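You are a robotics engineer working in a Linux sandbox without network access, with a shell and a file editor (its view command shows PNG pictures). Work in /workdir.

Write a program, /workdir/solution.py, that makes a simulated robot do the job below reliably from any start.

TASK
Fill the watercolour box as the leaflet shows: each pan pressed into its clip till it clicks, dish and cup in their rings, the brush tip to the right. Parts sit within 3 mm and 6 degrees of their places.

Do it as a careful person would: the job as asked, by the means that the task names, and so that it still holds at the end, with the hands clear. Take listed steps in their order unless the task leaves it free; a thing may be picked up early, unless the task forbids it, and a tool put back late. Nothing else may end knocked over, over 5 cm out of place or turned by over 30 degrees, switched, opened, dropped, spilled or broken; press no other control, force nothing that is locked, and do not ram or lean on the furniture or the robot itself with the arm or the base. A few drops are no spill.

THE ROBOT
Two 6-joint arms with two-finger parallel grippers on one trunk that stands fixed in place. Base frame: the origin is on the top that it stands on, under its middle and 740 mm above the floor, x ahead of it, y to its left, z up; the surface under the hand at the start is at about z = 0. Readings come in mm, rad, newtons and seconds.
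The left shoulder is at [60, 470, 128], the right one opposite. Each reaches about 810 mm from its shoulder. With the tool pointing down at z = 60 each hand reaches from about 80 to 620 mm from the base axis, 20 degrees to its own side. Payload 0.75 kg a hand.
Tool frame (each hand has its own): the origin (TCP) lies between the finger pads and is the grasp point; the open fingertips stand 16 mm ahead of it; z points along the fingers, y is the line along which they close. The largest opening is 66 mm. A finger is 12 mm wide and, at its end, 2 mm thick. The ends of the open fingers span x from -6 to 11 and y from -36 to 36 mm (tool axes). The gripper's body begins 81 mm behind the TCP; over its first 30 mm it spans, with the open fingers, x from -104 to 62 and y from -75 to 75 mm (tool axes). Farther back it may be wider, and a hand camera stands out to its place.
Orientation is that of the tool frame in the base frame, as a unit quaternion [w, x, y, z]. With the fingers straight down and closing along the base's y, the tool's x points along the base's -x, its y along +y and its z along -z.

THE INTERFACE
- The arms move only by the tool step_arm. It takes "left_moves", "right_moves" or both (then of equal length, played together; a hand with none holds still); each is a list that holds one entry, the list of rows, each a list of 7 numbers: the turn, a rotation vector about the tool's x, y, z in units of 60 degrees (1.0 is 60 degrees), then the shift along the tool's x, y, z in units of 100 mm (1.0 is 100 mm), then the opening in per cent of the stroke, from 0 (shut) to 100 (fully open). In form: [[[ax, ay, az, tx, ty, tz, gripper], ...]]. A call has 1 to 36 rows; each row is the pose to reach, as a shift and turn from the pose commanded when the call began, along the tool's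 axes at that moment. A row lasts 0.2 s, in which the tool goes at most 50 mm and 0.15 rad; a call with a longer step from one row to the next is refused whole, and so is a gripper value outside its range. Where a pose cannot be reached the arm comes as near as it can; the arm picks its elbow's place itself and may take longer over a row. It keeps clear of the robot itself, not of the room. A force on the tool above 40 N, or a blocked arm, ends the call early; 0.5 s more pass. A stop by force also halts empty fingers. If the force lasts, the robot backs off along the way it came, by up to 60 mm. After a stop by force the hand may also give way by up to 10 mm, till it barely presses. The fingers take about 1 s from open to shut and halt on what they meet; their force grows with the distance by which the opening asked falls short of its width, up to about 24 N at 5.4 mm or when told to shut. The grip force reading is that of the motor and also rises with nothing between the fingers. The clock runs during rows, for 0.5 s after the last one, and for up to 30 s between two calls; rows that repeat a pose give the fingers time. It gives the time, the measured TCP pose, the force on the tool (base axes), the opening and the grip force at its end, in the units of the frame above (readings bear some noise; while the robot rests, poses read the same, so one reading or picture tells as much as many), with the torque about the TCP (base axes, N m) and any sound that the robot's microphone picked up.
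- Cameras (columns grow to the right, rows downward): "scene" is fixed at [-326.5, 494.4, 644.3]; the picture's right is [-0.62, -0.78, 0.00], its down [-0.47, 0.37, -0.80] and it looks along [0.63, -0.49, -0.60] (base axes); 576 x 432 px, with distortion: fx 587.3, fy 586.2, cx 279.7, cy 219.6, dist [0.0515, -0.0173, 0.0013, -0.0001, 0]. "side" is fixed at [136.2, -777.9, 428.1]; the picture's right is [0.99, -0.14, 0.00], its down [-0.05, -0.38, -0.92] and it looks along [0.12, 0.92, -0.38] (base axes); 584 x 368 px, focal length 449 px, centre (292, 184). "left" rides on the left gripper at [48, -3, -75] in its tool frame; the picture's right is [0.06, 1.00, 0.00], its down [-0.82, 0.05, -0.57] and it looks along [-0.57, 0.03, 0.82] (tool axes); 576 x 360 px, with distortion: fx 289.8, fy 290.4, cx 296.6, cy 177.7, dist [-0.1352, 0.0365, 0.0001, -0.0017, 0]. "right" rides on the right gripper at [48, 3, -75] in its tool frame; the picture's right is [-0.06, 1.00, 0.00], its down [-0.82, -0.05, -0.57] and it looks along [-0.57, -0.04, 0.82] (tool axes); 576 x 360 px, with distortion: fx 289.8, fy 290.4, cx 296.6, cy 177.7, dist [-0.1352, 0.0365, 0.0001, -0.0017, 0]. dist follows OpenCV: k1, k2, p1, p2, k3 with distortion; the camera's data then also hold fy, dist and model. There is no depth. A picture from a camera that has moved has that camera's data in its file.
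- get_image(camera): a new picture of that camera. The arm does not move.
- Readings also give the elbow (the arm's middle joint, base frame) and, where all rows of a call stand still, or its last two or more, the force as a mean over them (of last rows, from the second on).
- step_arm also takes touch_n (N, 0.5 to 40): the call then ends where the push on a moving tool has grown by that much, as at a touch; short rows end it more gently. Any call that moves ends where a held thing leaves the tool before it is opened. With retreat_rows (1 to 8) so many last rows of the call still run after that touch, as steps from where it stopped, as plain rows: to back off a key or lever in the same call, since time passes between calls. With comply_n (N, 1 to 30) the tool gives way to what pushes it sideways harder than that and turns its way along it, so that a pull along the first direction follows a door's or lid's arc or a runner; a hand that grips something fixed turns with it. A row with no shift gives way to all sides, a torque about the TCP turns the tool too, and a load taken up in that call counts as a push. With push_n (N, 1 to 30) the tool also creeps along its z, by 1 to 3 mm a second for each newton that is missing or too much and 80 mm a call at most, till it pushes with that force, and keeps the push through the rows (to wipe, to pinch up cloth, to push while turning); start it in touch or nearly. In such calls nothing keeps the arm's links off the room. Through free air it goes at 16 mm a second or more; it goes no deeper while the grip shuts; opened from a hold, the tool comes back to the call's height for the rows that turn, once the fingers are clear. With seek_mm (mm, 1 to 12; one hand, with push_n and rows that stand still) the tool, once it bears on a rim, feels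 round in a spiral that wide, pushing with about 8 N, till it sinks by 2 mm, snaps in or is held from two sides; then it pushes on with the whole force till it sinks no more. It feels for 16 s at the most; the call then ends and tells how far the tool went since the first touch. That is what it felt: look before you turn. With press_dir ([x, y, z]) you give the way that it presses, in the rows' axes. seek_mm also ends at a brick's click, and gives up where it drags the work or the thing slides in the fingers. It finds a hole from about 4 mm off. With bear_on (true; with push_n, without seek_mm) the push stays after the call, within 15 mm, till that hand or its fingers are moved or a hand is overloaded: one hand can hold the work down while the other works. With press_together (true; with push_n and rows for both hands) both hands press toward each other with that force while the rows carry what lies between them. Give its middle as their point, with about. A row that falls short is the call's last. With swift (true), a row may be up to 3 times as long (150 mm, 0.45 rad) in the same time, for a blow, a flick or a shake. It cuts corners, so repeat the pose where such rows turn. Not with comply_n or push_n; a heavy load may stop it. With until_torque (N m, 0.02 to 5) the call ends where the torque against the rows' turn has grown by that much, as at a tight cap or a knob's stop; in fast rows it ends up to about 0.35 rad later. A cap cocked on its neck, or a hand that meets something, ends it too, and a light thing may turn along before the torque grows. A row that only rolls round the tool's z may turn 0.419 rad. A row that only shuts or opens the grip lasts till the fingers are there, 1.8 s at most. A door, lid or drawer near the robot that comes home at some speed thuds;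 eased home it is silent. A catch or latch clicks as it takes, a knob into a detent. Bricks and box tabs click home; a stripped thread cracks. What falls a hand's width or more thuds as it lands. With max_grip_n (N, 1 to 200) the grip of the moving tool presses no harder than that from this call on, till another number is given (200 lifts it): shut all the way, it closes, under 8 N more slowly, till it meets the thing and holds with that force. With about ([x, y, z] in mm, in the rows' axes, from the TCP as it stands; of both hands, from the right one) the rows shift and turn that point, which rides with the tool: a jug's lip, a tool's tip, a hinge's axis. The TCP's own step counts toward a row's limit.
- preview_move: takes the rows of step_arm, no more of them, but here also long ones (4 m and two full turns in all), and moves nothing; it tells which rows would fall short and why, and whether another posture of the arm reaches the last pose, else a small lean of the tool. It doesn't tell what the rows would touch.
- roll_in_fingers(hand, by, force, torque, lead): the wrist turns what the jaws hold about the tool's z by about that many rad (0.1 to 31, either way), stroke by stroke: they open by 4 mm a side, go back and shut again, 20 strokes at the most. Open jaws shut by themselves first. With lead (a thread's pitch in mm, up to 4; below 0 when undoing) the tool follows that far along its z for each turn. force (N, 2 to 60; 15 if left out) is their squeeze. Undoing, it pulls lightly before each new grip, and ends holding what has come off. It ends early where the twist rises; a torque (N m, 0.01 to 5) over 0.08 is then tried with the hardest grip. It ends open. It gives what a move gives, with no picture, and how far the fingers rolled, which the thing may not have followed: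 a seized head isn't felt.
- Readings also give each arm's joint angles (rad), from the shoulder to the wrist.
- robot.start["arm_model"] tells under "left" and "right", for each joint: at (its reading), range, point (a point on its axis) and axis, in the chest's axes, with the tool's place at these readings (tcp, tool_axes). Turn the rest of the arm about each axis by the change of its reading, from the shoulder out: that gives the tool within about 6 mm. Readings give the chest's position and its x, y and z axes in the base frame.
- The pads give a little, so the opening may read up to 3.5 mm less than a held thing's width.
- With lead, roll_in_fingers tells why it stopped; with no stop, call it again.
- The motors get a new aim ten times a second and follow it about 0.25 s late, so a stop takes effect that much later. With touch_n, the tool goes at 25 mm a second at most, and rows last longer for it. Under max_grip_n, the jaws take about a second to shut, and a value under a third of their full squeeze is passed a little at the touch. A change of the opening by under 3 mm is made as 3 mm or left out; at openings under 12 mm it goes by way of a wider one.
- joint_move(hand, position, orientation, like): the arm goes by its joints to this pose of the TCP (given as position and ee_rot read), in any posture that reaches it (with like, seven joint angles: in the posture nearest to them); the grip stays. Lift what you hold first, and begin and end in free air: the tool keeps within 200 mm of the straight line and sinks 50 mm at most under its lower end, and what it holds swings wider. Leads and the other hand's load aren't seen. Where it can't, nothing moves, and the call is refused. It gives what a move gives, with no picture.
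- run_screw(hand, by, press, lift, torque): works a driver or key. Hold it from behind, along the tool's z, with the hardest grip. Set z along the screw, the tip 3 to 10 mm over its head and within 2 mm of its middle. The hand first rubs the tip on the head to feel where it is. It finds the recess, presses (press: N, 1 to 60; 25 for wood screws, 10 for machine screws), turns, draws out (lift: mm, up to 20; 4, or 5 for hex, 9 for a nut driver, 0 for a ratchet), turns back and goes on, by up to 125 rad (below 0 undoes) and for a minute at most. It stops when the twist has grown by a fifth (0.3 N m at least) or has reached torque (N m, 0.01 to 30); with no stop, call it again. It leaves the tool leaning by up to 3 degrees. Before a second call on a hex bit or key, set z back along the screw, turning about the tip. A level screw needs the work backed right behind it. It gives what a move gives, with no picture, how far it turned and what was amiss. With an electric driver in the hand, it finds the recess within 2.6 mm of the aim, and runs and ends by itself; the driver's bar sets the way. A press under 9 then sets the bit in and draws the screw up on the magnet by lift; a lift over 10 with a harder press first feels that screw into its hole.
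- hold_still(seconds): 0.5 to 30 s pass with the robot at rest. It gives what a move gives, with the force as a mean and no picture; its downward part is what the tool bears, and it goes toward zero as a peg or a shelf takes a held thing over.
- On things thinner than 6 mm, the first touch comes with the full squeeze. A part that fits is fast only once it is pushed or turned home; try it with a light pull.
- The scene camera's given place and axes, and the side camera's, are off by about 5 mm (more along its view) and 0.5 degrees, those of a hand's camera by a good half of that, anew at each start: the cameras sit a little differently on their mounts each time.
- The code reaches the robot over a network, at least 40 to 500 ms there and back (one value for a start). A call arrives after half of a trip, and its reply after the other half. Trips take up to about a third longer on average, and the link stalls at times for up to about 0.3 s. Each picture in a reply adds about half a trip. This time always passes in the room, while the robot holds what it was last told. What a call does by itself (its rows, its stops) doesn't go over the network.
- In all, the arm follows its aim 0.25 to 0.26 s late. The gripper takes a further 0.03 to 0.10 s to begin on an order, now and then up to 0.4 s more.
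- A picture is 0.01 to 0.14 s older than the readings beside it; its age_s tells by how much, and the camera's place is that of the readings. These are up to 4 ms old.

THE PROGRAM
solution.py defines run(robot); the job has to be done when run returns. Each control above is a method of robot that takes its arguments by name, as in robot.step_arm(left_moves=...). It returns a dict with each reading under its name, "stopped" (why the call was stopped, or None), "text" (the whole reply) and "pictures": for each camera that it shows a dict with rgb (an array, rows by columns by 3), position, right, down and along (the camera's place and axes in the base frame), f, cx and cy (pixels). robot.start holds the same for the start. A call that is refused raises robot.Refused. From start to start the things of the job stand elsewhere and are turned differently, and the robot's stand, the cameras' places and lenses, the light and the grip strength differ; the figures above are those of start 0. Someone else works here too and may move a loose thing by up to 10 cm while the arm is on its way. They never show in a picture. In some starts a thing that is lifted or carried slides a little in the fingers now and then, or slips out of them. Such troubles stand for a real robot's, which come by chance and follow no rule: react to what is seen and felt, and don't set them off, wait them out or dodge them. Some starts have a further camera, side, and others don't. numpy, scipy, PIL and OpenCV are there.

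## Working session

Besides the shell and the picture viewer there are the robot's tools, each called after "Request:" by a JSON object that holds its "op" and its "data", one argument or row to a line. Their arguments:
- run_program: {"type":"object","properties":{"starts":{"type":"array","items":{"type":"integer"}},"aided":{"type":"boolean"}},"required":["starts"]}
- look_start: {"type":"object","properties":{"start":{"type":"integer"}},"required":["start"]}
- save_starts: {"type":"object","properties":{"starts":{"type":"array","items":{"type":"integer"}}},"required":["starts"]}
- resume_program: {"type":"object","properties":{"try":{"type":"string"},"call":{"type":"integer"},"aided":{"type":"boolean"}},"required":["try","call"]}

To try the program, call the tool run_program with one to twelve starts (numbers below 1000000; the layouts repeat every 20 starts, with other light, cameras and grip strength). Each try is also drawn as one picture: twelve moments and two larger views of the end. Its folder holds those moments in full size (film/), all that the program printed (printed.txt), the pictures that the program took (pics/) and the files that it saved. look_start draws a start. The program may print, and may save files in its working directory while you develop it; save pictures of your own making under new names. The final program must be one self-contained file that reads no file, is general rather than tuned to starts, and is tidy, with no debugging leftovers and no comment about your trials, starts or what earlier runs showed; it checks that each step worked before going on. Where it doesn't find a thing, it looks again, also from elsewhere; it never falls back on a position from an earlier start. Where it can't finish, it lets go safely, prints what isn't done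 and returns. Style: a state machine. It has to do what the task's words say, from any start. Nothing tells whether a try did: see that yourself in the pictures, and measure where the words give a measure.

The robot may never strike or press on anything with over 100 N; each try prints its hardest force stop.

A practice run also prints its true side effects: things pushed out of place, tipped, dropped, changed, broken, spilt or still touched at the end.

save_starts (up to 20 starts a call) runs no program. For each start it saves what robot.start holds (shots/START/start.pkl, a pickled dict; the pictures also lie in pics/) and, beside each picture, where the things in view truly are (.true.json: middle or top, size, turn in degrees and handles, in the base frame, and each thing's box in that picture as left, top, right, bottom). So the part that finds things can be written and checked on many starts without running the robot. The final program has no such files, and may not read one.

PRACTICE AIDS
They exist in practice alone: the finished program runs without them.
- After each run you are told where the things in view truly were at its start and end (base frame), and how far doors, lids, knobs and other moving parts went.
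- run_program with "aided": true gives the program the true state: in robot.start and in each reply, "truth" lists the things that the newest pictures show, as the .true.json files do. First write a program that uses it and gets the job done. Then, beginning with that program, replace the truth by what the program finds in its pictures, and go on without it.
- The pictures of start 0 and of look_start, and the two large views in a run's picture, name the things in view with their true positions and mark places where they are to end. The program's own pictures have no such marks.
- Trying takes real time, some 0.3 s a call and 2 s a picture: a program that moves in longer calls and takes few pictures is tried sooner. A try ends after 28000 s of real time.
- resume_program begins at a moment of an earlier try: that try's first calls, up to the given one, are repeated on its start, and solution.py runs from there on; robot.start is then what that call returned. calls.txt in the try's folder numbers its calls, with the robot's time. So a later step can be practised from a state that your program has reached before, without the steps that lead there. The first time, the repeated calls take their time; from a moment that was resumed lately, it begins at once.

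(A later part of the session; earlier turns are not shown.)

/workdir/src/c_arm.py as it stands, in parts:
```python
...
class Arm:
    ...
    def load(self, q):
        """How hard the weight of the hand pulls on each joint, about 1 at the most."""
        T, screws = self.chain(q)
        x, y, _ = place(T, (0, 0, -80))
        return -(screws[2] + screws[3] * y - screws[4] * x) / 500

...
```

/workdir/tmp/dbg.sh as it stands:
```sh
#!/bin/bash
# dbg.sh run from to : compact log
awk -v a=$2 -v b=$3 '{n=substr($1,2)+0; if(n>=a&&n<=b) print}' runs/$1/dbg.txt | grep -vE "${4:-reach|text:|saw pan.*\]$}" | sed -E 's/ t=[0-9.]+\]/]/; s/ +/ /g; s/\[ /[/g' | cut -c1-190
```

Request:
{"op": "run_program", "data": {
  "starts": [4,6,13,15,5,8,17,18],
  "aided": true
}}

```text
start 4: the program ran to its end; ended at 756 s after 422 calls; force stops 0; side effects: none; picture: runs/014_start4/film.png
truly, at the start (base frame, mm): porcelain mixing dish middle [309.0, -170.0, 20.0], turned -110.0 degrees; copper water cup middle [218.0, -251.0, 29.0], turned 77.0 degrees; pocket brush middle [126.0, -246.0, 23.0], turned -90.0 degrees; paint pan middle [267.0, 195.0, 18.0], turned -137.0 degrees; paint pan middle [50.0, 266.0, 6.0], turned -164.0 degrees; paint pan middle [306.0, 102.0, 18.0], turned -23.0 degrees; paint pan middle [83.0, 174.0, 18.0], turned 160.0 degrees; paint pan middle [305.0, 347.0, 18.0], turned 136.0 degrees; paint pan middle [337.0, 218.0, 18.0], turned -43.0 degrees; paint pan middle [140.0, 330.0, 18.0], turned -122.0 degrees; paint pan middle [227.0, 271.0, 18.0], turned -81.0 degrees; paint pan middle [135.0, 211.0, 18.0], turned -92.0 degrees; paint pan middle [206.0, 175.0, 18.0], turned 22.0 degrees; watercolour ware board middle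 [220.0, 10.0, 12.0], turned -90.0 degrees; enamel paint box middle [195.0, 10.0, 20.0], turned -90.0 degrees; watercolour box leaflet middle [507.0, -68.0, 133.0], turned -89.0 degrees
truly, at the end (base frame, mm): porcelain mixing dish middle [240.0, -67.0, 24.0], turned -46.0 degrees; copper water cup middle [179.0, -68.0, 33.0], turned 80.0 degrees; pocket brush middle [142.0, 23.0, 27.0], turned -90.0 degrees; paint pan middle [241.0, 87.0, 22.0], turned -91.0 degrees; paint pan middle [241.0, 61.0, 22.0], turned 90.0 degrees; paint pan middle [241.0, 35.0, 22.0], turned 90.0 degrees; paint pan middle [241.0, 9.0, 22.0], turned 90.0 degrees; paint pan middle [241.0, -17.0, 22.0], turned -90.0 degrees; paint pan middle [185.0, 87.0, 22.0], turned 90.0 degrees; paint pan middle [185.0, 61.0, 22.0], turned -90.0 degrees; paint pan middle [185.0, 35.0, 22.0], turned -90.0 degrees; paint pan middle [185.0, 9.0, 22.0], turned -90.0 degrees; paint pan middle [185.0, -17.0, 22.0], turned 90.0 degrees
orange: the left arm fell short
The box is filled.

start 6: the program ran to its end; ended at 520 s after 373 calls; force stops 0; side effects: none; picture: runs/014_start6/film.png
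truly, at the start (base frame, mm): porcelain mixing dish middle [399.0, -275.0, 20.0], turned -98.0 degrees; copper water cup middle [374.0, -378.0, 29.0], turned 37.0 degrees; pocket brush middle [225.0, -347.0, 23.0], turned -90.0 degrees; paint pan middle [305.0, 111.0, 18.0], turned -86.0 degrees; paint pan middle [134.0, 134.0, 6.0], turned -62.0 degrees; paint pan middle [352.0, 50.0, 18.0], turned 54.0 degrees; paint pan middle [184.0, 27.0, 18.0], turned 50.0 degrees; paint pan middle [340.0, 225.0, 18.0], turned 29.0 degrees; paint pan middle [367.0, 99.0, 18.0], turned 86.0 degrees; paint pan middle [152.0, 244.0, 10.0], turned 141.0 degrees; paint pan middle [305.0, 163.0, 18.0], turned -93.0 degrees; paint pan middle [146.0, 77.0, 6.0], turned 52.0 degrees; paint pan middle [305.0, 59.0, 18.0], turned -90.0 degrees; enamel paint box middle [295.0, -90.0, 20.0], turned -90.0 degrees; watercolour ware board middle [320.0, -90.0, 12.0], turned -90.0 degrees; watercolour box leaflet middle [580.0, -79.0, 133.0], turned -91.0 degrees
truly, at the end (base frame, mm): porcelain mixing dish middle [335.0, -161.0, 24.0], turned -35.0 degrees; copper water cup middle [275.0, -161.0, 33.0], turned 44.0 degrees; pocket brush middle [237.0, -71.0, 27.0], turned -90.0 degrees; paint pan middle [337.0, -6.0, 22.0], turned -91.0 degrees; paint pan middle [337.0, -32.0, 22.0], turned 90.0 degrees; paint pan middle [337.0, -58.0, 22.0], turned 90.0 degrees; paint pan middle [337.0, -84.0, 22.0], turned 90.0 degrees; paint pan middle [337.0, -110.0, 22.0], turned 90.0 degrees; paint pan middle [281.0, -7.0, 22.0], turned 90.0 degrees; paint pan middle [281.0, -33.0, 22.0], turned 90.0 degrees; paint pan middle [281.0, -59.0, 22.0], turned -90.0 degrees; paint pan middle [281.0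, -85.0, 22.0], turned 90.0 degrees; paint pan middle [281.0, -111.0, 22.0], turned -90.0 degrees; enamel paint box middle [293.0, -89.0, 20.0], turned -90.0 degrees; watercolour ware board middle [320.0, -90.0, 12.0], turned -90.0 degrees
The box is filled.

start 13: the program ran to its end; ended at 2512 s after 1201 calls; force stops 1, the hardest at 42 N; side effects: none; picture: runs/014_start13/film.png
truly, at the start (base frame, mm): porcelain mixing dish middle [430.0, -157.0, 20.0], turned 144.0 degrees; copper water cup middle [347.0, -279.0, 29.0], turned 106.0 degrees; pocket brush middle [225.0, -297.0, 23.0], turned -90.0 degrees; paint pan middle [305.0, 161.0, 18.0], turned -86.0 degrees; paint pan middle [126.0, 207.0, 6.0], turned -141.0 degrees; paint pan middle [366.0, 114.0, 18.0], turned 95.0 degrees; paint pan middle [153.0, 50.0, 10.0], turned 48.0 degrees; paint pan middle [375.0, 265.0, 18.0], turned -94.0 degrees; paint pan middle [375.0, 161.0, 18.0], turned -91.0 degrees; paint pan middle [174.0, 290.0, 14.0], turned -53.0 degrees; paint pan middle [292.0, 207.0, 18.0], turned -43.0 degrees; paint pan middle [189.0, 154.0, 18.0], turned 8.0 degrees; paint pan middle [275.0, 109.0, 18.0], turned -120.0 degrees; enamel paint box middle [295.0, -40.0, 20.0], turned -90.0 degrees; watercolour ware board middle [320.0, -40.0, 12.0], turned -90.0 degrees; watercolour box leaflet middle [587.0, -93.0, 133.0], turned -92.0 degrees
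truly, at the end (base frame, mm): porcelain mixing dish middle [430.0, -157.0, 20.0], turned 144.0 degrees; copper water cup middle [347.0, -279.0, 29.0], turned 106.0 degrees; pocket brush middle [225.0, -296.0, 23.0], turned -90.0 degrees; paint pan middle [355.0, 45.0, 22.0], turned -103.0 degrees; paint pan middle [430.0, 1.0, 18.0], turned 105.0 degrees; paint pan middle [343.0, -6.0, 22.0], turned 77.0 degrees; paint pan middle [153.0, 50.0, 10.0], turned 48.0 degrees; paint pan middle [374.0, 257.0, 18.0], turned 16.0 degrees; paint pan middle [372.0, 151.0, 18.0], turned 15.0 degrees; paint pan middle [172.0, 291.0, 14.0], turned -51.0 degrees; paint pan middle [309.0, 219.0, 18.0], turned -164.0 degrees; paint pan middle [283.0, 162.0, 18.0], turned 0.0 degrees; paint pan middle [275.0, 109.0, 18.0], turned -120.0 degrees; watercolour ware board middle [320.0, -40.0, 12.0], turned -90.0 degrees; enamel paint box middle [294.0, -25.0, 20.0], turned -103.0 degrees
pink: there is no way to grip it where it lies
pink: there is no way to grip it where it lies
pink: there is no way to grip it where it lies
pink: there is no way to grip it where it lies
teal: the left arm was stopped: stopped in row 2 (left hand): the force on the tool passed its limit at 42 N (the readings are from after the stop); the commanded pose is now the measured one
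teal: the left arm fell short
teal: there is no way to grip it where it lies
teal: there is no way to grip it where it lies
teal: there is no way to grip it where it lies
teal: no free way leads there
brown: the left arm fell short
brown: the left arm had to keep clear of the robot
brown: the left arm had to keep clear of the robot
brown: the left arm had to keep clear of the robot
brown: the left arm had to keep clear of the robot
brown: the left arm had to keep clear of the robot
brown: the left arm had to keep clear of the robot
brown: the left arm had to keep clear of the robot
brown: the left arm had to keep clear of the robot
brown: the left arm had to keep clear of the robot
brown: the left arm had to keep clear of the robot
brown: the left arm had to keep clear of the robot
brown: the left arm had to keep clear of the robot
brown: the left arm had to keep clear of the robot
brown: the left arm had to keep clear of the robot
brown: the left arm had to keep clear of the robot
brown: the left arm had to keep clear of the robot
brown: the left arm had to keep clear of the robot
brown: the left arm had to keep clear of the robot
brown: the left arm had to keep clear of the robot
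brown: the left arm had to keep clear of the robot
brown: the left arm had to keep clear of the robot
brown: the left arm had to keep clear of the robot
brown: the left arm had to keep clear of the robot
brown: the left arm had to keep clear of the robot
brown: the left arm had to keep clear of the robot
brown: the left arm had to keep clear of the robot
Not done: pink, violet, blue, teal, green, brown, black, dish, cup, brush

start 15: the program ran to its end; ended at 2089 s after 1220 calls; force stops 0; side effects: none; picture: runs/014_start15/film.png
truly, at the start (base frame, mm): porcelain mixing dish middle [441.0, -184.0, 20.0], turned -117.0 degrees; copper water cup middle [434.0, -328.0, 29.0], turned 111.0 degrees; pocket brush middle [225.0, -297.0, 23.0], turned -90.0 degrees; paint pan middle [287.0, 177.0, 18.0], turned 93.0 degrees; paint pan middle [202.0, 223.0, 18.0], turned 3.0 degrees; paint pan middle [375.0, 109.0, 18.0], turned -95.0 degrees; paint pan middle [235.0, 109.0, 18.0], turned -85.0 degrees; paint pan middle [339.0, 338.0, 10.0], turned 92.0 degrees; paint pan middle [438.0, 168.0, 18.0], turned 18.0 degrees; paint pan middle [225.0, 335.0, 6.0], turned -172.0 degrees; paint pan middle [288.0, 243.0, 18.0], turned 37.0 degrees; paint pan middle [235.0, 161.0, 18.0], turned -92.0 degrees; paint pan middle [305.0, 109.0, 18.0], turned -90.0 degrees; enamel paint box middle [295.0, -40.0, 20.0], turned -90.0 degrees; watercolour ware board middle [320.0, -40.0, 12.0], turned -90.0 degrees; watercolour box leaflet middle [604.0, -22.0, 133.0], turned -89.0 degrees
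truly, at the end (base frame, mm): porcelain mixing dish middle [355.0, -106.0, 24.0], turned -48.0 degrees; copper water cup middle [296.0, -112.0, 33.0], turned -56.0 degrees; pocket brush middle [249.0, -25.0, 27.0], turned -85.0 degrees; paint pan middle [342.0, 49.0, 22.0], turned 95.0 degrees; paint pan middle [421.0, 4.0, 18.0], turned 135.0 degrees; paint pan middle [347.0, -3.0, 22.0], turned -84.0 degrees; paint pan middle [350.0, -29.0, 22.0], turned 96.0 degrees; paint pan middle [352.0, -55.0, 22.0], turned -85.0 degrees; paint pan middle [286.0, 43.0, 22.0], turned -85.0 degrees; paint pan middle [289.0, 17.0, 22.0], turned -84.0 degrees; paint pan middle [291.0, -9.0, 22.0], turned 96.0 degrees; paint pan middle [294.0, -35.0, 22.0], turned -84.0 degrees; paint pan middle [296.0, -60.0, 22.0], turned -84.0 degrees; enamel paint box middle [306.0, -37.0, 20.0], turned -84.0 degrees; watercolour ware board middle [320.0, -40.0, 12.0], turned -90.0 degrees
black: no free way leads there
black: it is not seated yet
black: it does not go into its place
black: it does not go into its place
black: it does not go into its place
black: the left arm fell short
black: it does not go into its place
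black: the left arm fell short
black: the left arm fell short
black: the left arm fell short
black: the left arm fell short
cup: it does not go into its place
brown: the fingers closed wrongly on it
brown: the left arm fell short
The box is filled.

start 5: the program ran to its end; ended at 2626 s after 1361 calls; force stops 0; side effects: none; picture: runs/014_start5/film.png
truly, at the start (base frame, mm): porcelain mixing dish middle [453.0, -245.0, 20.0], turned 134.0 degrees; copper water cup middle [413.0, -337.0, 29.0], turned 47.0 degrees; pocket brush middle [226.0, -296.0, 23.0], turned -90.0 degrees; paint pan middle [330.0, 154.0, 18.0], turned 41.0 degrees; paint pan middle [235.0, 213.0, 18.0], turned -88.0 degrees; paint pan middle [425.0, 51.0, 18.0], turned -95.0 degrees; paint pan middle [194.0, 106.0, 18.0], turned -111.0 degrees; paint pan middle [435.0, 291.0, 18.0], turned 103.0 degrees; paint pan middle [449.0, 147.0, 18.0], turned -160.0 degrees; paint pan middle [252.0, 319.0, 13.0], turned -152.0 degrees; paint pan middle [345.0, 224.0, 18.0], turned 121.0 degrees; paint pan middle [194.0, 164.0, 18.0], turned -160.0 degrees; paint pan middle [305.0, 109.0, 18.0], turned -90.0 degrees; enamel paint box middle [295.0, -40.0, 20.0], turned -90.0 degrees; watercolour ware board middle [320.0, -40.0, 12.0], turned -90.0 degrees; watercolour box leaflet middle [609.0, -40.0, 133.0], turned -90.0 degrees
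truly, at the end (base frame, mm): porcelain mixing dish middle [338.0, -104.0, 24.0], turned 138.0 degrees; copper water cup middle [278.0, -103.0, 33.0], turned 51.0 degrees; pocket brush middle [241.0, -12.0, 27.0], turned -90.0 degrees; paint pan middle [340.0, 52.0, 22.0], turned -90.0 degrees; paint pan middle [340.0, 26.0, 22.0], turned 89.0 degrees; paint pan middle [340.0, 0.0, 22.0], turned -90.0 degrees; paint pan middle [255.0, 151.0, 18.0], turned -75.0 degrees; paint pan middle [340.0, -52.0, 22.0], turned 89.0 degrees; paint pan middle [284.0, 52.0, 22.0], turned 90.0 degrees; paint pan middle [284.0, 26.0, 22.0], turned -90.0 degrees; paint pan middle [284.0, 0.0, 22.0], turned -90.0 degrees; paint pan middle [284.0, -26.0, 22.0], turned -90.0 degrees; paint pan middle [314.0, 130.0, 22.0], turned 26.0 degrees; watercolour ware board middle [320.0, -40.0, 12.0], turned -90.0 degrees; enamel paint box middle [296.0, -30.0, 20.0], turned -90.0 degrees
yellow: it does not go into its place
red: it is not seated yet
red: the left arm fell short
red: the left arm fell short
red: the left arm fell short
red: the left arm fell short
red: the left arm fell short
red: the left arm fell short
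red: the left arm fell short
red: the left arm fell short
red: the left arm fell short
red: the left arm fell short
black: the left arm fell short
Not done: pink, black

start 8: the program ran to its end; ended at 221 s after 106 calls; force stops 0; side effects: paint case is still touched; picture: runs/014_start8/film.png
truly, at the start (base frame, mm): porcelain mixing dish middle [389.0, -210.0, 20.0], turned -114.0 degrees; copper water cup middle [332.0, -411.0, 17.0], turned 143.0 degrees; pocket brush middle [225.0, -297.0, 23.0], turned -90.0 degrees; paint pan middle [284.0, 153.0, 18.0], turned 158.0 degrees; paint pan middle [158.0, 205.0, 6.0], turned 35.0 degrees; paint pan middle [417.0, 77.0, 18.0], turned -35.0 degrees; paint pan middle [158.0, 30.0, 6.0], turned -121.0 degrees; paint pan middle [359.0, 284.0, 18.0], turned 61.0 degrees; paint pan middle [375.0, 161.0, 18.0], turned -91.0 degrees; paint pan middle [153.0, 257.0, 6.0], turned -10.0 degrees; paint pan middle [278.0, 223.0, 18.0], turned -83.0 degrees; paint pan middle [164.0, 149.0, 11.0], turned 111.0 degrees; paint pan middle [305.0, 109.0, 18.0], turned -90.0 degrees; enamel paint box middle [295.0, -40.0, 20.0], turned -90.0 degrees; watercolour ware board middle [320.0, -40.0, 12.0], turned -90.0 degrees; watercolour box leaflet middle [613.0, -43.0, 133.0], turned -92.0 degrees
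truly, at the end (base frame, mm): porcelain mixing dish middle [389.0, -210.0, 20.0], turned -114.0 degrees; copper water cup middle [332.0, -411.0, 17.0], turned 143.0 degrees; pocket brush middle [225.0, -297.0, 23.0], turned -90.0 degrees; paint pan middle [208.0, 24.0, 28.0], turned -7.0 degrees; paint pan middle [158.0, 205.0, 6.0], turned 35.0 degrees; paint pan middle [417.0, 77.0, 18.0], turned -35.0 degrees; paint pan middle [158.0, 30.0, 6.0], turned -121.0 degrees; paint pan middle [359.0, 284.0, 18.0], turned 61.0 degrees; paint pan middle [375.0, 161.0, 18.0], turned -91.0 degrees; paint pan middle [153.0, 257.0, 6.0], turned -10.0 degrees; paint pan middle [278.0, 223.0, 18.0], turned -83.0 degrees; paint pan middle [163.0, 149.0, 11.0], turned 111.0 degrees; paint pan middle [305.0, 109.0, 18.0], turned -90.0 degrees; watercolour ware board middle [320.0, -40.0, 12.0], turned -90.0 degrees
yellow: the left arm had to keep clear of the robot
The box is not to be seen.
Not done: yellow, orange, red, pink, violet, blue, teal, green, brown, black, dish, cup, brush

start 17: the program ran to its end; ended at 3750 s after 1957 calls; force stops 1, the hardest at 42 N; side effects: none; picture: runs/014_start17/film.png
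truly, at the start (base frame, mm): porcelain mixing dish middle [347.0, -188.0, 20.0], turned 38.0 degrees; copper water cup middle [272.0, -228.0, 29.0], turned -66.0 degrees; pocket brush middle [176.0, -246.0, 23.0], turned -90.0 degrees; paint pan middle [323.0, 219.0, 18.0], turned -135.0 degrees; paint pan middle [185.0, 263.0, 18.0], turned -88.0 degrees; paint pan middle [424.0, 184.0, 6.0], turned -175.0 degrees; paint pan middle [185.0, 159.0, 18.0], turned -85.0 degrees; paint pan middle [360.0, 374.0, 12.0], turned -133.0 degrees; paint pan middle [372.0, 205.0, 18.0], turned 56.0 degrees; paint pan middle [111.0, 288.0, 6.0], turned 46.0 degrees; paint pan middle [235.0, 258.0, 18.0], turned 90.0 degrees; paint pan middle [180.0, 222.0, 18.0], turned 132.0 degrees; paint pan middle [255.0, 159.0, 18.0], turned -90.0 degrees; enamel paint box middle [245.0, 10.0, 20.0], turned -90.0 degrees; watercolour ware board middle [270.0, 10.0, 12.0], turned -90.0 degrees; watercolour box leaflet middle [561.0, 4.0, 133.0], turned -92.0 degrees
truly, at the end (base frame, mm): porcelain mixing dish middle [220.0, -101.0, 20.0], turned -129.0 degrees; copper water cup middle [293.0, 9.0, 33.0], turned 25.0 degrees; pocket brush middle [84.0, 178.0, 5.0], turned -114.0 degrees; paint pan middle [141.0, 77.0, 22.0], turned -2.0 degrees; paint pan middle [167.0, 76.0, 22.0], turned -2.0 degrees; paint pan middle [193.0, 75.0, 22.0], turned -2.0 degrees; paint pan middle [291.0, 261.0, 18.0], turned -166.0 degrees; paint pan middle [356.0, 325.0, 18.0], turned 14.0 degrees; paint pan middle [139.0, 21.0, 22.0], turned 178.0 degrees; paint pan middle [165.0, 20.0, 22.0], turned -2.0 degrees; paint pan middle [191.0, 19.0, 22.0], turned 178.0 degrees; paint pan middle [217.0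, 18.0, 22.0], turned -2.0 degrees; paint pan middle [243.0, 17.0, 22.0], turned 178.0 degrees; enamel paint box middle [221.0, 30.0, 20.0], turned -2.0 degrees
red: the left arm had to keep clear of the robot
red: there is no way to grip it where it lies
red: there is no way to grip it where it lies
red: there is no way to grip it where it lies
red: no free way leads there
red: there is no way to grip it where it lies
red: the fingers closed wrongly on it
brown: the left arm had to keep clear of the robot
brown: there is no way to grip it where it lies
brown: there is no way to grip it where it lies
brown: there is no way to grip it where it lies
black: the left arm had to keep clear of the robot
black: the fingers closed wrongly on it
black: there is no way to grip it where it lies
red: the left arm had to keep clear of the robot
red: the left arm was stopped: stopped in row 4 (left hand): the force on the tool passed its limit at 42 N (the readings are from after the stop); the commanded pose is now the measured one
red: it is not seated yet
red: it is not seated yet
The box is not to be seen.
brown: the left arm was stopped: stopped in row 8 (left hand): the held thing left the tool; the commanded pose is now the measured one
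brown: there is no way to grip it where it lies
brown: there is no way to grip it where it lies
brown: there is no way to grip it where it lies
brown: there is no way to grip it where it lies
black: there is no way to grip it where it lies
black: there is no way to grip it where it lies
dish: it has left its place
cup: it has left its place
brush: it has left its place
The box is not to be seen.
Not done: pink, violet, brown, black, dish, cup, brush

start 18: the program ran to its end; ended at 1989 s after 1146 calls; force stops 1, the hardest at 40 N; side effects: none; picture: runs/014_start18/film.png
truly, at the start (base frame, mm): porcelain mixing dish middle [384.0, -244.0, 20.0], turned 51.0 degrees; copper water cup middle [390.0, -317.0, 29.0], turned 73.0 degrees; pocket brush middle [226.0, -296.0, 23.0], turned -90.0 degrees; paint pan middle [283.0, 187.0, 18.0], turned -103.0 degrees; paint pan middle [181.0, 218.0, 18.0], turned -118.0 degrees; paint pan middle [404.0, 58.0, 18.0], turned -71.0 degrees; paint pan middle [161.0, 118.0, 6.0], turned -75.0 degrees; paint pan middle [397.0, 262.0, 18.0], turned -27.0 degrees; paint pan middle [399.0, 171.0, 18.0], turned -119.0 degrees; paint pan middle [255.0, 327.0, 11.0], turned 38.0 degrees; paint pan middle [331.0, 216.0, 18.0], turned -179.0 degrees; paint pan middle [191.0, 174.0, 18.0], turned -124.0 degrees; paint pan middle [277.0, 99.0, 18.0], turned 96.0 degrees; enamel paint box middle [295.0, -40.0, 20.0], turned -90.0 degrees; watercolour ware board middle [320.0, -40.0, 12.0], turned -90.0 degrees; watercolour box leaflet middle [596.0, -69.0, 133.0], turned -92.0 degrees
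truly, at the end (base frame, mm): porcelain mixing dish middle [114.0, -25.0, 24.0], turned 14.0 degrees; copper water cup middle [113.0, 35.0, 33.0], turned -15.0 degrees; pocket brush middle [157.0, 74.0, 25.0], turned -180.0 degrees; paint pan middle [269.0, -24.0, 22.0], turned -179.0 degrees; paint pan middle [243.0, -24.0, 22.0], turned -179.0 degrees; paint pan middle [217.0, -25.0, 22.0], turned -179.0 degrees; paint pan middle [191.0, -25.0, 22.0], turned -180.0 degrees; paint pan middle [166.0, -26.0, 22.0], turned 1.0 degrees; paint pan middle [268.0, 32.0, 22.0], turned 1.0 degrees; paint pan middle [242.0, 32.0, 22.0], turned -179.0 degrees; paint pan middle [216.0, 31.0, 22.0], turned 1.0 degrees; paint pan middle [215.0, 171.0, 18.0], turned -165.0 degrees; paint pan middle [276.0, 130.0, 18.0], turned 15.0 degrees; watercolour ware board middle [320.0, -40.0, 12.0], turned -90.0 degrees
blue: the left arm had to keep clear of the robot
blue: it does not go into its place
blue: the left arm was stopped: stopped in row 4 (left hand): the force on the tool passed its limit at 40 N (the readings are from after the stop); the commanded pose is now the measured one
green: the left arm had to keep clear of the robot
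green: there is no way to grip it where it lies
green: there is no way to grip it where it lies
green: there is no way to grip it where it lies
The box is not to be seen.
Not done: green, brown, black
```

```bash
cd /workdir && tmp/dbg.sh 014_start8 0 110 "reach|saw pan.*\]$| cal "
```

```text
[0] == prepare None
[2] == choose None
[2] == calibrate None
[3] == find_box None
[5] search [298.99 -62.72 -12.54 -4.5 -0.93 3.64] 0.95 731
[5] == choose None
[5] == calibrate None
[20] == survey None
[28] board [320.49 -35.56 0. 0. 0. 1. ] leaflet [525.46 -32.02 0. 0. 0. -1. ] box [296.49 -35.56 0. 0. 0. 1.3 ]
[28] saw dish [398.36 -202.53 19.73 0. 0. 175.83] 0.95 None
[28] saw dish [396.26 -203.08 19.75 -0. 0. 17.29] 0.93 None
[28] saw brush [233.49 -292.61 22.68 -0. -0. 91.38] 0.87 None
[28] saw brush [231.77 -292.71 22.72 0. -0. 91.41] 0.95 None
[28] saw dish [394.33 -203.17 19.87 0. 0. 178.85] 0.9 None
[28] saw dish [393.68 -203.2 20.11 0. 0. 177.94] 0.93 None
[28] saw cup [341.09 -406.78 17.09 -0. -0. 83.81] 0.84 None
[28] == choose None
[28] == calibrate None
[46] == survey None
[54] board [323.68 -33.4 0. 0. 0. 0.5 ] leaflet [528.67 -31.65 0. 0. 0. -2. ] box [302.75 -37.4 0. 0. 0. 0.41]
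[54] == choose None
[54] == plan_grip yellow
[54] plan left [289.15 154.93 17.5 0. 0. 68.63] pick [0.32 -0.12 -0.94] hold [-0.86 0. 2.36 -116.41 116.41 -20.53] 45.0 [44. 82. 22.1 0. 0. 0. ] True
[54] == approach yellow
[58] hover [-0.11 -1.18 -0.6 -0.06 0. 0.15]
[58] == grip yellow
[61] grip 28.8 [0.88 -0.1 2.63]
[62] == carry yellow
[66] held [-0.79 0.07 -1.62 0.14 0.6 -0.1 ] 0.99 133
[66] box [0.04 0.4 0.18 0.02 -0.16 -0.01] 0.81 219
[66] == insert yellow
[68] held [-0.76 0.03 -1.69 0.02 0.53 -0.24] 1.0 134
[68] box [-0.07 0.03 -0.06 0.03 0.11 0.06] 0.78 166
[68] off [0.7 0.6 9.59]
[70] down [-0.46 0.68 0.71] [1.23 -1.86 9.5 ]
[70] == press yellow
[71] text: heard: snap
[71] press 16 [345.47 45.16 23.1 ] [3.52 -5.69 15.55]
[71] == release yellow
[73] TROUBLE the left arm had to keep clear of the robot
[73] == recover yellow
[78] saw pan [290.27 45.95 25.74 180.01 1.23 0. ] 1.0 None
[78] saw pan [293.26 -1.69 25.72 0.46 -180.01 -0. ] 0.96 None
[78] saw pan [289.51 23.55 26.25 180.01 0.44 -0. ] 0.99 None
[78] saw pan [293.64 -26.12 25.53 180.01 0.61 -0. ] 0.93 None
[78] saw pan [341.93 -26.6 25.47 180.01 0.95 -0. ] 0.85 None
[78] saw pan [342.57 -50.47 25.91 180.01 -1.11 0. ] 0.75 None
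[78] saw pan [291.17 -48.65 29.24 90.01 0.32 0.32] 0.77 None
[78] == prepare yellow
[78] == choose yellow
[78] == examine yellow
[80] saw pan [346.75 -39.58 23.68 167.62 0.72 -0.02] 0.88 None
[80] saw pan [347.48 -22.68 29.57 -0.84 -126.91 126.91] 0.79 None
[80] saw pan [293.79 9.28 25.78 0.47 -180.01 0. ] 0.8 None
[80] saw pan [293.84 -14.32 25.78 0.43 180.01 0. ] 0.74 None
[80] == choose yellow
[80] == plan_grip yellow
[80] plan left [345.91 46.59 23.22 0. 0. 0.13] pick [-0. 0.34 -0.94] hold [-0.86 0. 2.36 -116.41 116.41 -20.53] 45.0 [44. 82. 22.1 0. -0. 180.01] True
[80] == approach yellow
[82] saw pan [346.28 -2.35 20.82 -176.86 -5.22 -10.73] 0.85 None
[82] saw pan [346.08 -24.1 25.37 180.01 0.59 0. ] 0.83 None
[82] saw pan [346.94 29.4 39.22 65.92 50.22 -61.65] 0.81 None
[82] tri [345.93 45.59 22.1 0. 0. 0.36]
[82] hover [-1.32 0.02 0.71 0.08 0. -0.21]
[82] == grip yellow
[88] grip 28.8 [4.53 -8.15 -0.23]
[89] == carry yellow
[91] held [-2.81 0.37 1.92 -0.69 -1.13 0.43] 0.91 129
[91] box [1.63 -0.54 1.03 0.02 -0.31 0.06] 0.31 84
[91] == find_box yellow
[93] search [176.96 -173.91 0.16 -0.02 0.01 12.89] 0.34 64
[95] search [588.73 -70.09 -0.01 -0.04 0.02 -1.18] 0.39 176
[97] search [598.02 -197.2 0.28 0.06 -0.09 13.79] 0.3 231
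[99] search [534.27 -198.9 -0.02 0. -0. 0.47] 0.44 81
[101] search [584.02 109.4 -3.35 -0.12 0.44 -1.86] 0.31 147
[101] == give_up yellow
[102] text: heard: pop
[105] == finish yellow
```

View /workdir/runs/014_start8/film.png

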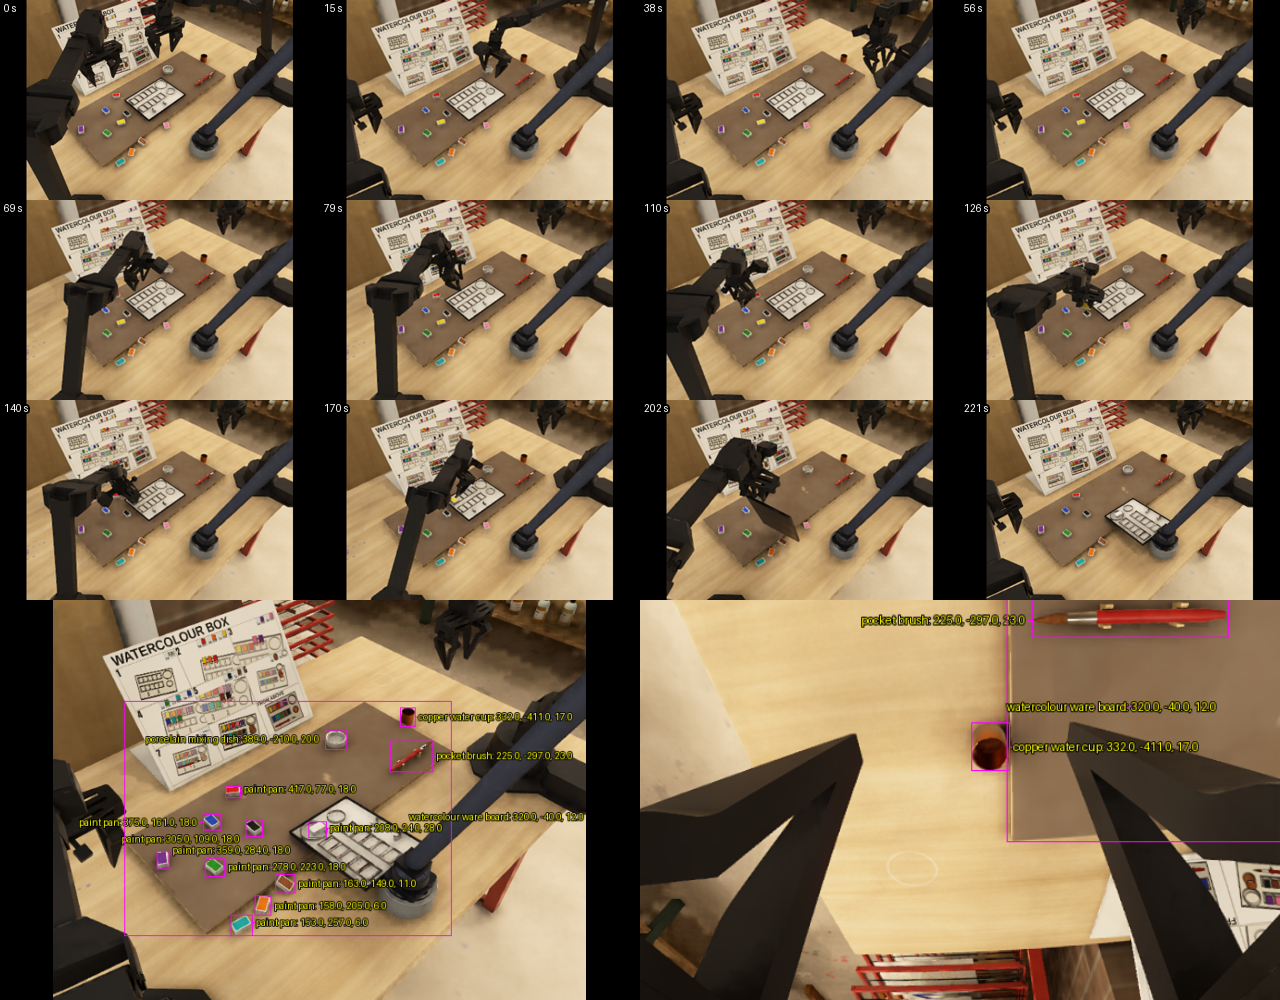

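```bash
cd /workdir && cat > tmp/q1.py <<'EOF'
import pickle,glob,re,numpy as np
for run in ['014_start8','014_start18','014_start13','014_start17']:
    st,log=pickle.load(open(f'runs/{run}/log.pkl','rb')); n=0
    for i,(name,kw,r) in enumerate(log):
        if not isinstance(r,tuple) and 'out of reach' in r['text']:
            n+=1
            if n<5:
                rows=np.array(list(kw.values())[0][0])
                print(run,i+1,name,len(rows),np.round(rows[-1],2),r['left_position'],np.round(r['left_joint angles'],2)); print('   ',[l for l in r['text'].split('\n') if 'reach' in l][0][:500])
EOF
python3 tmp/q1.py
```

```text
014_start8 73 step_arm 1 [ 0.    0.    0.    0.    0.    0.   57.58] [341.3, 52.7, 37.9] [0.89 0.46 0.   1.61 0.31 0.82 2.26]
    left hand out of reach, approached as far as the arm can: row 1 (row 1: the arm can't take that pose from this posture; short by 0.0 mm and 0.052 rad)
014_start18 222 step_arm 1 [ 0.    0.    0.    0.    0.    0.   57.58] [276.5, 57.6, 37.5] [1.03 0.34 0.   1.8  0.19 0.71 2.5 ]
    left hand out of reach, approached as far as the arm can: row 1 (row 1: the arm can't take that pose from this posture; short by 0.0 mm and 0.052 rad)
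014_start18 388 step_arm 1 [ 0.    0.    0.    0.    0.    0.   57.58] [276.9, 10.9, 37.3] [1.09 0.47 0.   1.59 0.15 0.82 2.6 ]
    left hand out of reach, approached as far as the arm can: row 1 (row 1: the arm can't take that pose from this posture; short by 0.0 mm and 0.052 rad)
014_start13 1150 step_arm 3 [ 0.000e+00  0.000e+00  0.000e+00 -5.000e-02  1.000e-02 -4.500e-01
  8.045e+01] [434.6, -0.7, 85.5] [ 0.9   1.09  0.    0.25  0.01  1.72 -0.41]
    left hand out of reach, approached as far as the arm can: row 3 (row 3: the arm is stretched; short by 16.0 mm and 0.0 rad)
014_start13 1152 step_arm 3 [ 0.000e+00  0.000e+00  0.000e+00 -4.000e-02  1.000e-02 -4.500e-01
  9.227e+01] [432.4, 0.9, 95.2] [ 0.9   1.08  0.    0.22  0.02  1.75 -0.41]
    left hand out of reach, approached as far as the arm can: row 2 (row 2: the arm is stretched; short by 15.0 mm and 0.0 rad)
014_start13 1154 step_arm 3 [ 0.0e+00  0.0e+00  0.0e+00 -4.0e-02  1.0e-02 -4.5e-01  1.0e+02] [430.8, 3.4, 96.9] [ 0.9   1.08  0.    0.22  0.01  1.77 -0.41]
    left hand out of reach, approached as far as the arm can: row 2 (row 2: the arm is stretched; short by 16.0 mm and 0.0 rad)
014_start13 1156 step_arm 3 [ 0.0e+00  0.0e+00  0.0e+00 -3.0e-02  1.0e-02 -4.5e-01  1.0e+02] [430.1, 4.2, 97.7] [ 0.89  1.08  0.    0.22  0.01  1.78 -0.41]
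    left hand out of reach, approached as far as the arm can: row 1 (row 1: the arm is stretched; short by 7.0 mm and 0.0 rad)
014_start17 117 step_arm 1 [ 0.    0.    0.    0.    0.    0.   57.58] [285.3, 41.4, 44.0] [1.02 0.37 0.   1.75 0.24 0.71 2.41]
    left hand out of reach, approached as far as the arm can: row 1 (row 1: the arm can't take that pose from this posture; short by 0.0 mm and 0.052 rad)
014_start17 858 step_arm 1 [ 0.    0.    0.    0.    0.    0.   57.58] [227.9, 10.7, 41.7] [1.17 0.37 0.   1.75 0.19 0.67 2.6 ]
    left hand out of reach, approached as far as the arm can: row 1 (row 1: the arm can't take that pose from this posture; short by 0.0 mm and 0.052 rad)
014_start17 922 step_arm 1 [ 0.    0.    0.    0.    0.    0.   57.58] [226.6, -12.6, 40.1] [1.2  0.44 0.   1.64 0.16 0.72 2.65]
    left hand out of reach, approached as far as the arm can: row 1 (row 1: the arm can't take that pose from this posture; short by 0.0 mm and 0.07 rad)
014_start17 1074 step_arm 1 [ 0.    0.    0.    0.    0.    0.   57.58] [273.6, 41.3, 39.4] [1.05 0.37 0.   1.76 0.21 0.71 2.44]
    left hand out of reach, approached as far as the arm can: row 1 (row 1: the arm can't take that pose from this posture; short by 0.0 mm and 0.052 rad)
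```

```bash
cd /workdir && tmp/dbg.sh 014_start18 170 290 "reach|saw pan.*\]$| cal " | head -120
```

```text
[170] box [0.31 1.54 -0.87 -0.03 -0.07 0.31] 0.86 290
[170] home pink [0.06 0.47 0.19 -0.05 0.72 -0.46] 1.0 192
[170] == choose pink
[170] == plan_grip violet
[170] plan left [398.84 259.86 17.68 0. 0. 62.97] pick [-0.3 0.16 -0.94] hold [-0.86 0. 2.36 -116.41 116.41 -20.53] 45.0 [44. -22. 22.1 0. 0. 0. ] True
[170] == approach violet
[173] hover [1.03 0.7 -0.28 0.06 -0. -0.17]
[173] == grip violet
[176] grip 28.7 [-1.17 0.46 1.03]
[177] == carry violet
[180] held [0.3 -0.08 -2.26 -0.05 -1.21 0.27] 0.89 103
[180] box [0.26 -0.78 0.47 -0.06 -0.19 -0.04] 0.85 250
[180] == insert violet
[182] held [0.39 0.02 -2.49 -0.08 -1.18 0.21] 0.99 114
[182] box [-0.2 0.44 -1.04 -0.01 0.06 0.02] 0.79 139
[182] off [1.6 -0.93 10.57]
[187] down [-1.29 0.57 0.4 ] [2.21 -3.64 9.17]
[187] == press violet
[188] press 16 [339.74 -57.42 22.17] [1.19 -3.41 13.41]
[189] press 22 [339.21 -57.19 21.64] [2.07 -4.95 17.15]
[190] press 28 [339.12 -56.95 21.5 ] [4.21 -8.66 21.59]
[191] press 33 [338.92 -56.6 21.44] [3.42 -7.58 24.11]
[192] press 38 [338.88 -56.41 21.24] [3.69 -8.06 25.39]
[192] == release violet
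[194] text: heard: snap
[194] == check violet
[197] box [-0.69 1.21 0.01 0.1 0.11 0.11] 0.82 283
[197] home violet [-0.1 1.02 -0.16 0.1 -0.06 0.13] 1.0 172
[197] == choose violet
[197] == plan_grip blue
[197] plan left [400.76 169.57 17.62 0. -0. 150.85] pick [-0.17 -0.3 -0.94] hold [-0.86 0. 2.36 -116.41 116.41 -20.53] 45.0 [-12. 82. 22.1 0. 0. 0. ] True
[197] == approach blue
[199] hover [-0.46 0.88 -0.71 0.03 0. -0.09]
[199] == grip blue
[204] grip 28.7 [1.72 -1.07 -1.17]
[205] == carry blue
[207] held [0.59 -0.06 0.35 0.4 0.76 -0.19] 0.93 131
[207] box [-0.93 0.59 -0.14 0.08 -2.21 0.06] 0.9 169
[207] == insert blue
[209] held [0.55 -0.07 0.44 0.18 1.15 -0.29] 1.0 141
[209] box [-0.15 0.33 -0.53 -0.1 0.05 -0.02] 0.77 134
[209] off [0.63 0.85 6.95]
[212] down [-0.06 -0.16 2.76] [1.24 -2.6 7.79]
[214] held [0.55 -0.05 0.44 0.25 0.97 -0.27] 0.97 137
[214] box [-0.9 1.02 1.28 0.12 0.15 0.22] 0.83 148
[214] off [2.16 0.07 9.24]
[218] down [0.54 -0.4 1.33] [0.23 -0.93 6.44]
[218] == press blue
[219] press 16 [278.44 48.34 26.02] [2.78 -5.46 13.45]
[220] text: heard: snap
[220] press 22 [278.61 48.76 24.92] [3.68 -7.6 13.94]
[220] == release blue
[222] TROUBLE the left arm had to keep clear of the robot
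[222] == recover blue
[227] saw pan [280.14 -53.83 17.04 174.88 7.96 10.44] 0.87 None
[227] saw pan [277.73 27.23 34.93 65.96 71.36 -65.96] 0.72 None
[227] == prepare blue
[227] == choose blue
[227] == examine blue
[229] saw pan [282.76 -35.89 25.32 179.99 2.58 -0. ] 0.7 None
[229] == choose blue
[229] == plan_grip blue
[229] plan left [279.88 49.33 22.87 -0. -0. 1.26] pick [0. -0. -1.] hold [0. 0. 0.8 127.29 -127.29 -0. ] 45.0 [-12. 82. 22.1 0. 0. 0. ] True
[229] == approach blue
[232] saw dish [304.6 31.27 44.27 -2.03 89.99 2.03] 0.8 None
[232] saw pan [282.04 21.02 35.01 70.78 -68.32 70.78] 0.71 None
[232] tri [279.91 48.44 21.89 0. 0. 1.32]
[232] hover [0.89 -0.01 0.97 -0. -0. -0.06]
[232] == grip blue
[235] grip 28.7 [-0.01 0.81 2.35]
[236] == carry blue
[237] text: heard: pop
[238] held [0.5 -0.01 -1.96 -0.17 -3.45 0.01] 0.98 129
[238] box [-3.67 2.37 -0.31 -0.2 0.02 0.24] 0.75 125
[238] == insert blue
[241] held [0.42 0.03 -1.8 0.1 -3.44 0.13] 0.98 129
[241] box [-0.39 0.2 0.25 0.05 0.07 0.02] 0.67 106
[241] off [1.73 0.58 5.99]
[245] down [-0.03 -2.11 4.41] [-1.16 2.34 7.87]
[247] held [0.49 0.04 -2. -0.14 -3.65 0.04] 0.97 127
[247] box [0.41 -0.16 1.05 0.12 -0.11 -0.07] 0.78 103
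[247] off [0.97 0.45 8.4 ]
[251] down [-0.16 0.73 3.05] [1.72 -2.43 10.64]
[254] held [0.39 0.06 -1.82 -0.26 -3.75 0.06] 1.0 131
[254] box [-0.1 -0. -0.86 -0.18 0.05 0.04] 0.74 108
[254] off [2.27 -1.44 12.11]
[257] down [-0.51 -1.21 3.96] [2.04 -2.16 9.36]
[260] held [0.46 0.03 -1.93 -0.19 -3.67 -0.04] 1.0 131
[260] box [-0.25 0. -0.3 0.01 0.08 0.03] 0.79 104
[260] off [0.8 0.98 8.35]
[263] down [-0.46 -1.1 4.33] [0.21 -0.77 10.24]
[266] held [0.47 0.07 -1.92 -0.11 -3.27 0.02] 1.0 131
[266] box [0.31 -1.82 0.2 0.02 -0.04 -0.02] 0.79 116
[266] off [1.51 0.21 8.43]
[269] down [0.56 -1.37 4.25] [0.02 0.09 8.38]
[269] TROUBLE it does not go into its place
[269] == recover blue
[271] == set_down blue
[281] == choose blue
[281] == plan_grip blue
[281] plan left [344.52 122.77 17.45 0. 0. 104.99] pick [0.33 0.09 -0.94] hold [-0.86 0. 2.36 -116.41 116.41 -20.53] 45.0 [-12. 82. 22.1 0. -0. 180.01] True
[281] == approach blue
[284] hover [-1.23 -0.44 -0.82 -0.13 0. 0.34]
[284] == grip blue
[287] grip 28.7 [0.06 0.87 2.4 ]
[288] == carry blue
[290] held [-0.9 -0.2 -0.43 0.01 2.7 0.25] 0.62 83
[290] box [-2.35 -3.98 -0.4 -0.22 1.59 0.65] 0.41 88
[290] == insert blue
```

```bash
cd /workdir && cat > tmp/q1.py <<'EOF'
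import pickle,glob,re,numpy as np
np.set_printoptions(suppress=True,linewidth=200,precision=3)
for run in ['012_start0','013_start4','013_start6','013_start14','014_start4','014_start6','014_start5','014_start15','014_start8','014_start18','014_start17']:
    st,log=pickle.load(open(f'runs/{run}/log.pkl','rb')); n=0
    for i,(name,kw,r) in enumerate(log):
        if not isinstance(r,tuple) and 'out of reach' in r['text']:
            side=list(kw)[0].split('_')[0]
            rows=np.array(list(kw.values())[0][0])
            print(run,i+1,len(rows),np.round(rows[-1],2),r[side+'_position'],np.round(r[side+'_joint angles'],2)); print('   ',[l for l in r['text'].split('\n') if 'reach' in l][0][56:260])
            if len(rows)==1:
                for k in(-2,-1,0):
                    q=log[i+k][2]; print('      ',k,np.array(q[side+'_joint angles']),q[side+'_position'],q[side+'_force'],q[side+'_gripper_width'],np.array(list(log[i+k][1].values())[0][0])[-1])
EOF
python3 tmp/q1.py; python3 -c "
import pickle
st,log=pickle.load(open('/workdir/runs/014_start8/log.pkl','rb')); print(st['arm_model']['left']['range'])"
```

```text
013_start6 210 14 [ 0.01  0.09  0.59 -0.43 -0.68  0.9  68.18] [158.5, 265.6, 60.9] [ 1.55 -0.46  0.    2.74 -0.83  0.7  -1.52]
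    : row 14 (row 14: the arm would meet the robot's body; short by 13.0 mm and 0.017 rad)
013_start6 214 4 [ 0.01 -0.06  0.   -0.1  -0.01  0.15 68.18] [157.5, 270.2, 49.2] [ 1.5  -0.42  0.    2.74 -0.74  0.67 -1.63]
    : row 4 (row 4: the arm would meet the robot's body; short by 8.0 mm and 0.017 rad)
013_start6 215 4 [ 0.   -0.    0.   -0.01 -0.01  0.   68.18] [158.7, 273.5, 53.2] [ 1.51 -0.44  0.    2.74 -0.74  0.69 -1.63]
    : row 4 (row 4: the arm would meet the robot's body; short by 6.0 mm and 0.017 rad)
014_start8 73 1 [ 0.    0.    0.    0.    0.    0.   57.58] [341.3, 52.7, 37.9] [0.89 0.46 0.   1.61 0.31 0.82 2.26]
    : row 1 (row 1: the arm can't take that pose from this posture; short by 0.0 mm and 0.052 rad)
       -2 [0.888 0.461 0.    1.613 0.314 0.824 2.264] [340.8, 52.2, 38.0] [3.1, -5.3, 16.5] 28.8 [-0.021 -0.035  0.003 -0.105  0.041  0.098  0.   ]
       -1 [0.888 0.461 0.    1.613 0.314 0.824 2.265] [340.7, 52.2, 38.0] [1.6, -4.0, 12.5] 28.8 [ 0.014  0.023  0.003  0.062 -0.027 -0.061  0.   ]
       0 [0.888 0.461 0.    1.613 0.311 0.824 2.265] [341.3, 52.7, 37.9] [-0.8, 1.9, 0.2] 37.8 [ 0.     0.     0.     0.     0.     0.    57.576]
014_start18 222 1 [ 0.    0.    0.    0.    0.    0.   57.58] [276.5, 57.6, 37.5] [1.03 0.34 0.   1.8  0.19 0.71 2.5 ]
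    : row 1 (row 1: the arm can't take that pose from this posture; short by 0.0 mm and 0.052 rad)
       -2 [1.037 0.342 0.    1.805 0.183 0.717 2.499] [276.2, 58.1, 37.4] [4.0, -7.3, 14.9] 28.7 [-0.013 -0.024  0.001 -0.062  0.03   0.054  0.   ]
       -1 [1.035 0.342 0.    1.805 0.185 0.717 2.499] [276.2, 58.3, 37.4] [2.2, -3.7, 9.7] 28.7 [ 0.021  0.044 -0.     0.121 -0.053 -0.107  0.   ]
       0 [1.035 0.342 0.    1.805 0.188 0.712 2.498] [276.5, 57.6, 37.5] [-0.2, -1.0, -0.4] 38.0 [ 0.     0.     0.     0.     0.     0.    57.576]
014_start18 388 1 [ 0.    0.    0.    0.    0.    0.   57.58] [276.9, 10.9, 37.3] [1.09 0.47 0.   1.59 0.15 0.82 2.6 ]
    : row 1 (row 1: the arm can't take that pose from this posture; short by 0.0 mm and 0.052 rad)
       -2 [1.087 0.469 0.    1.587 0.148 0.822 2.599] [276.7, 11.0, 37.2] [2.4, -4.9, 16.8] 28.7 [-0.009 -0.022  0.002 -0.065  0.02   0.061  0.   ]
       -1 [1.086 0.469 0.    1.588 0.15  0.819 2.595] [276.7, 11.1, 37.2] [1.4, -2.7, 10.2] 28.7 [ 0.021  0.043  0.002  0.127 -0.04  -0.127  0.   ]
       0 [1.086 0.468 0.    1.588 0.152 0.817 2.595] [276.9, 10.9, 37.3] [1.3, -1.0, -0.3] 38.0 [ 0.     0.     0.     0.     0.     0.    57.576]
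014_start17 117 1 [ 0.    0.    0.    0.    0.    0.   57.58] [285.3, 41.4, 44.0] [1.02 0.37 0.   1.75 0.24 0.71 2.41]
    : row 1 (row 1: the arm can't take that pose from this posture; short by 0.0 mm and 0.052 rad)
       -2 [1.023 0.368 0.    1.749 0.243 0.712 2.405] [284.5, 41.3, 43.9] [1.1, -5.5, 19.0] 28.8 [-0.01  -0.024  0.003 -0.066  0.03   0.059  0.   ]
       -1 [1.023 0.368 0.    1.749 0.241 0.714 2.405] [284.7, 41.5, 44.0] [-0.1, -1.1, 9.5] 28.8 [ 0.024  0.041  0.     0.126 -0.054 -0.111  0.   ]
       0 [1.023 0.367 0.    1.749 0.237 0.712 2.407] [285.3, 41.4, 44.0] [0.9, -0.3, 0.3] 38.7 [ 0.     0.     0.     0.     0.     0.    57.576]
014_start17 858 1 [ 0.    0.    0.    0.    0.    0.   57.58] [227.9, 10.7, 41.7] [1.17 0.37 0.   1.75 0.19 0.67 2.6 ]
    : row 1 (row 1: the arm can't take that pose from this posture; short by 0.0 mm and 0.052 rad)
       -2 [1.175 0.374 0.    1.751 0.18  0.677 2.602] [227.4, 11.1, 41.4] [1.3, -4.0, 15.7] 28.8 [-0.014 -0.035 -0.001 -0.114  0.036  0.09   0.   ]
       -1 [1.175 0.374 0.    1.751 0.183 0.679 2.597] [227.6, 11.3, 41.4] [-0.6, -1.4, 13.8] 28.8 [ 0.009  0.025  0.002  0.073 -0.023 -0.057  0.   ]
       0 [1.173 0.374 0.    1.751 0.187 0.674 2.597] [227.9, 10.7, 41.7] [0.6, -1.6, 0.2] 37.8 [ 0.     0.     0.     0.     0.     0.    57.576]
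014_start17 922 1 [ 0.    0.    0.    0.    0.    0.   57.58] [226.6, -12.6, 40.1] [1.2  0.44 0.   1.64 0.16 0.72 2.65]
    : row 1 (row 1: the arm can't take that pose from this posture; short by 0.0 mm and 0.07 rad)
       -2 [1.199 0.442 0.    1.639 0.155 0.728 2.649] [225.5, -12.3, 39.5] [3.8, -11.0, 32.0] 28.8 [-0.007 -0.022 -0.001 -0.057  0.019  0.048  0.   ]
       -1 [1.199 0.442 0.    1.642 0.157 0.726 2.648] [226.1, -11.9, 39.3] [0.5, -1.3, 12.8] 28.8 [ 0.04   0.113  0.001  0.31  -0.085 -0.307  0.   ]
       0 [1.197 0.44  0.    1.642 0.159 0.723 2.649] [226.6, -12.6, 40.1] [0.9, -1.0, 0.3] 37.8 [ 0.     0.     0.     0.     0.     0.    57.576]
014_start17 1074 1 [ 0.    0.    0.    0.    0.    0.   57.58] [273.6, 41.3, 39.4] [1.05 0.37 0.   1.76 0.21 0.71 2.44]
    : row 1 (row 1: the arm can't take that pose from this posture; short by 0.0 mm and 0.052 rad)
       -2 [1.052 0.367 0.    1.763 0.216 0.714 2.442] [272.8, 41.2, 39.3] [1.1, -1.5, 15.5] 28.8 [-0.016 -0.035  0.001 -0.102  0.043  0.088  0.   ]
       -1 [1.052 0.367 0.    1.763 0.215 0.714 2.442] [272.8, 41.3, 39.3] [0.4, -0.3, 10.8] 28.8 [ 0.011  0.019  0.     0.067 -0.024 -0.053  0.   ]
       0 [1.052 0.367 0.    1.763 0.208 0.71  2.443] [273.6, 41.3, 39.4] [0.7, -0.6, 0.1] 37.8 [ 0.     0.     0.     0.     0.     0.    57.576]
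[[-3.05433, 3.05433], [-1.81514, 1.22173], [0.0, 0.0], [0.03491, 3.10669], [-3.05433, 3.05433], [-1.8326, 2.19911], [-3.05433, 3.05433]]
```

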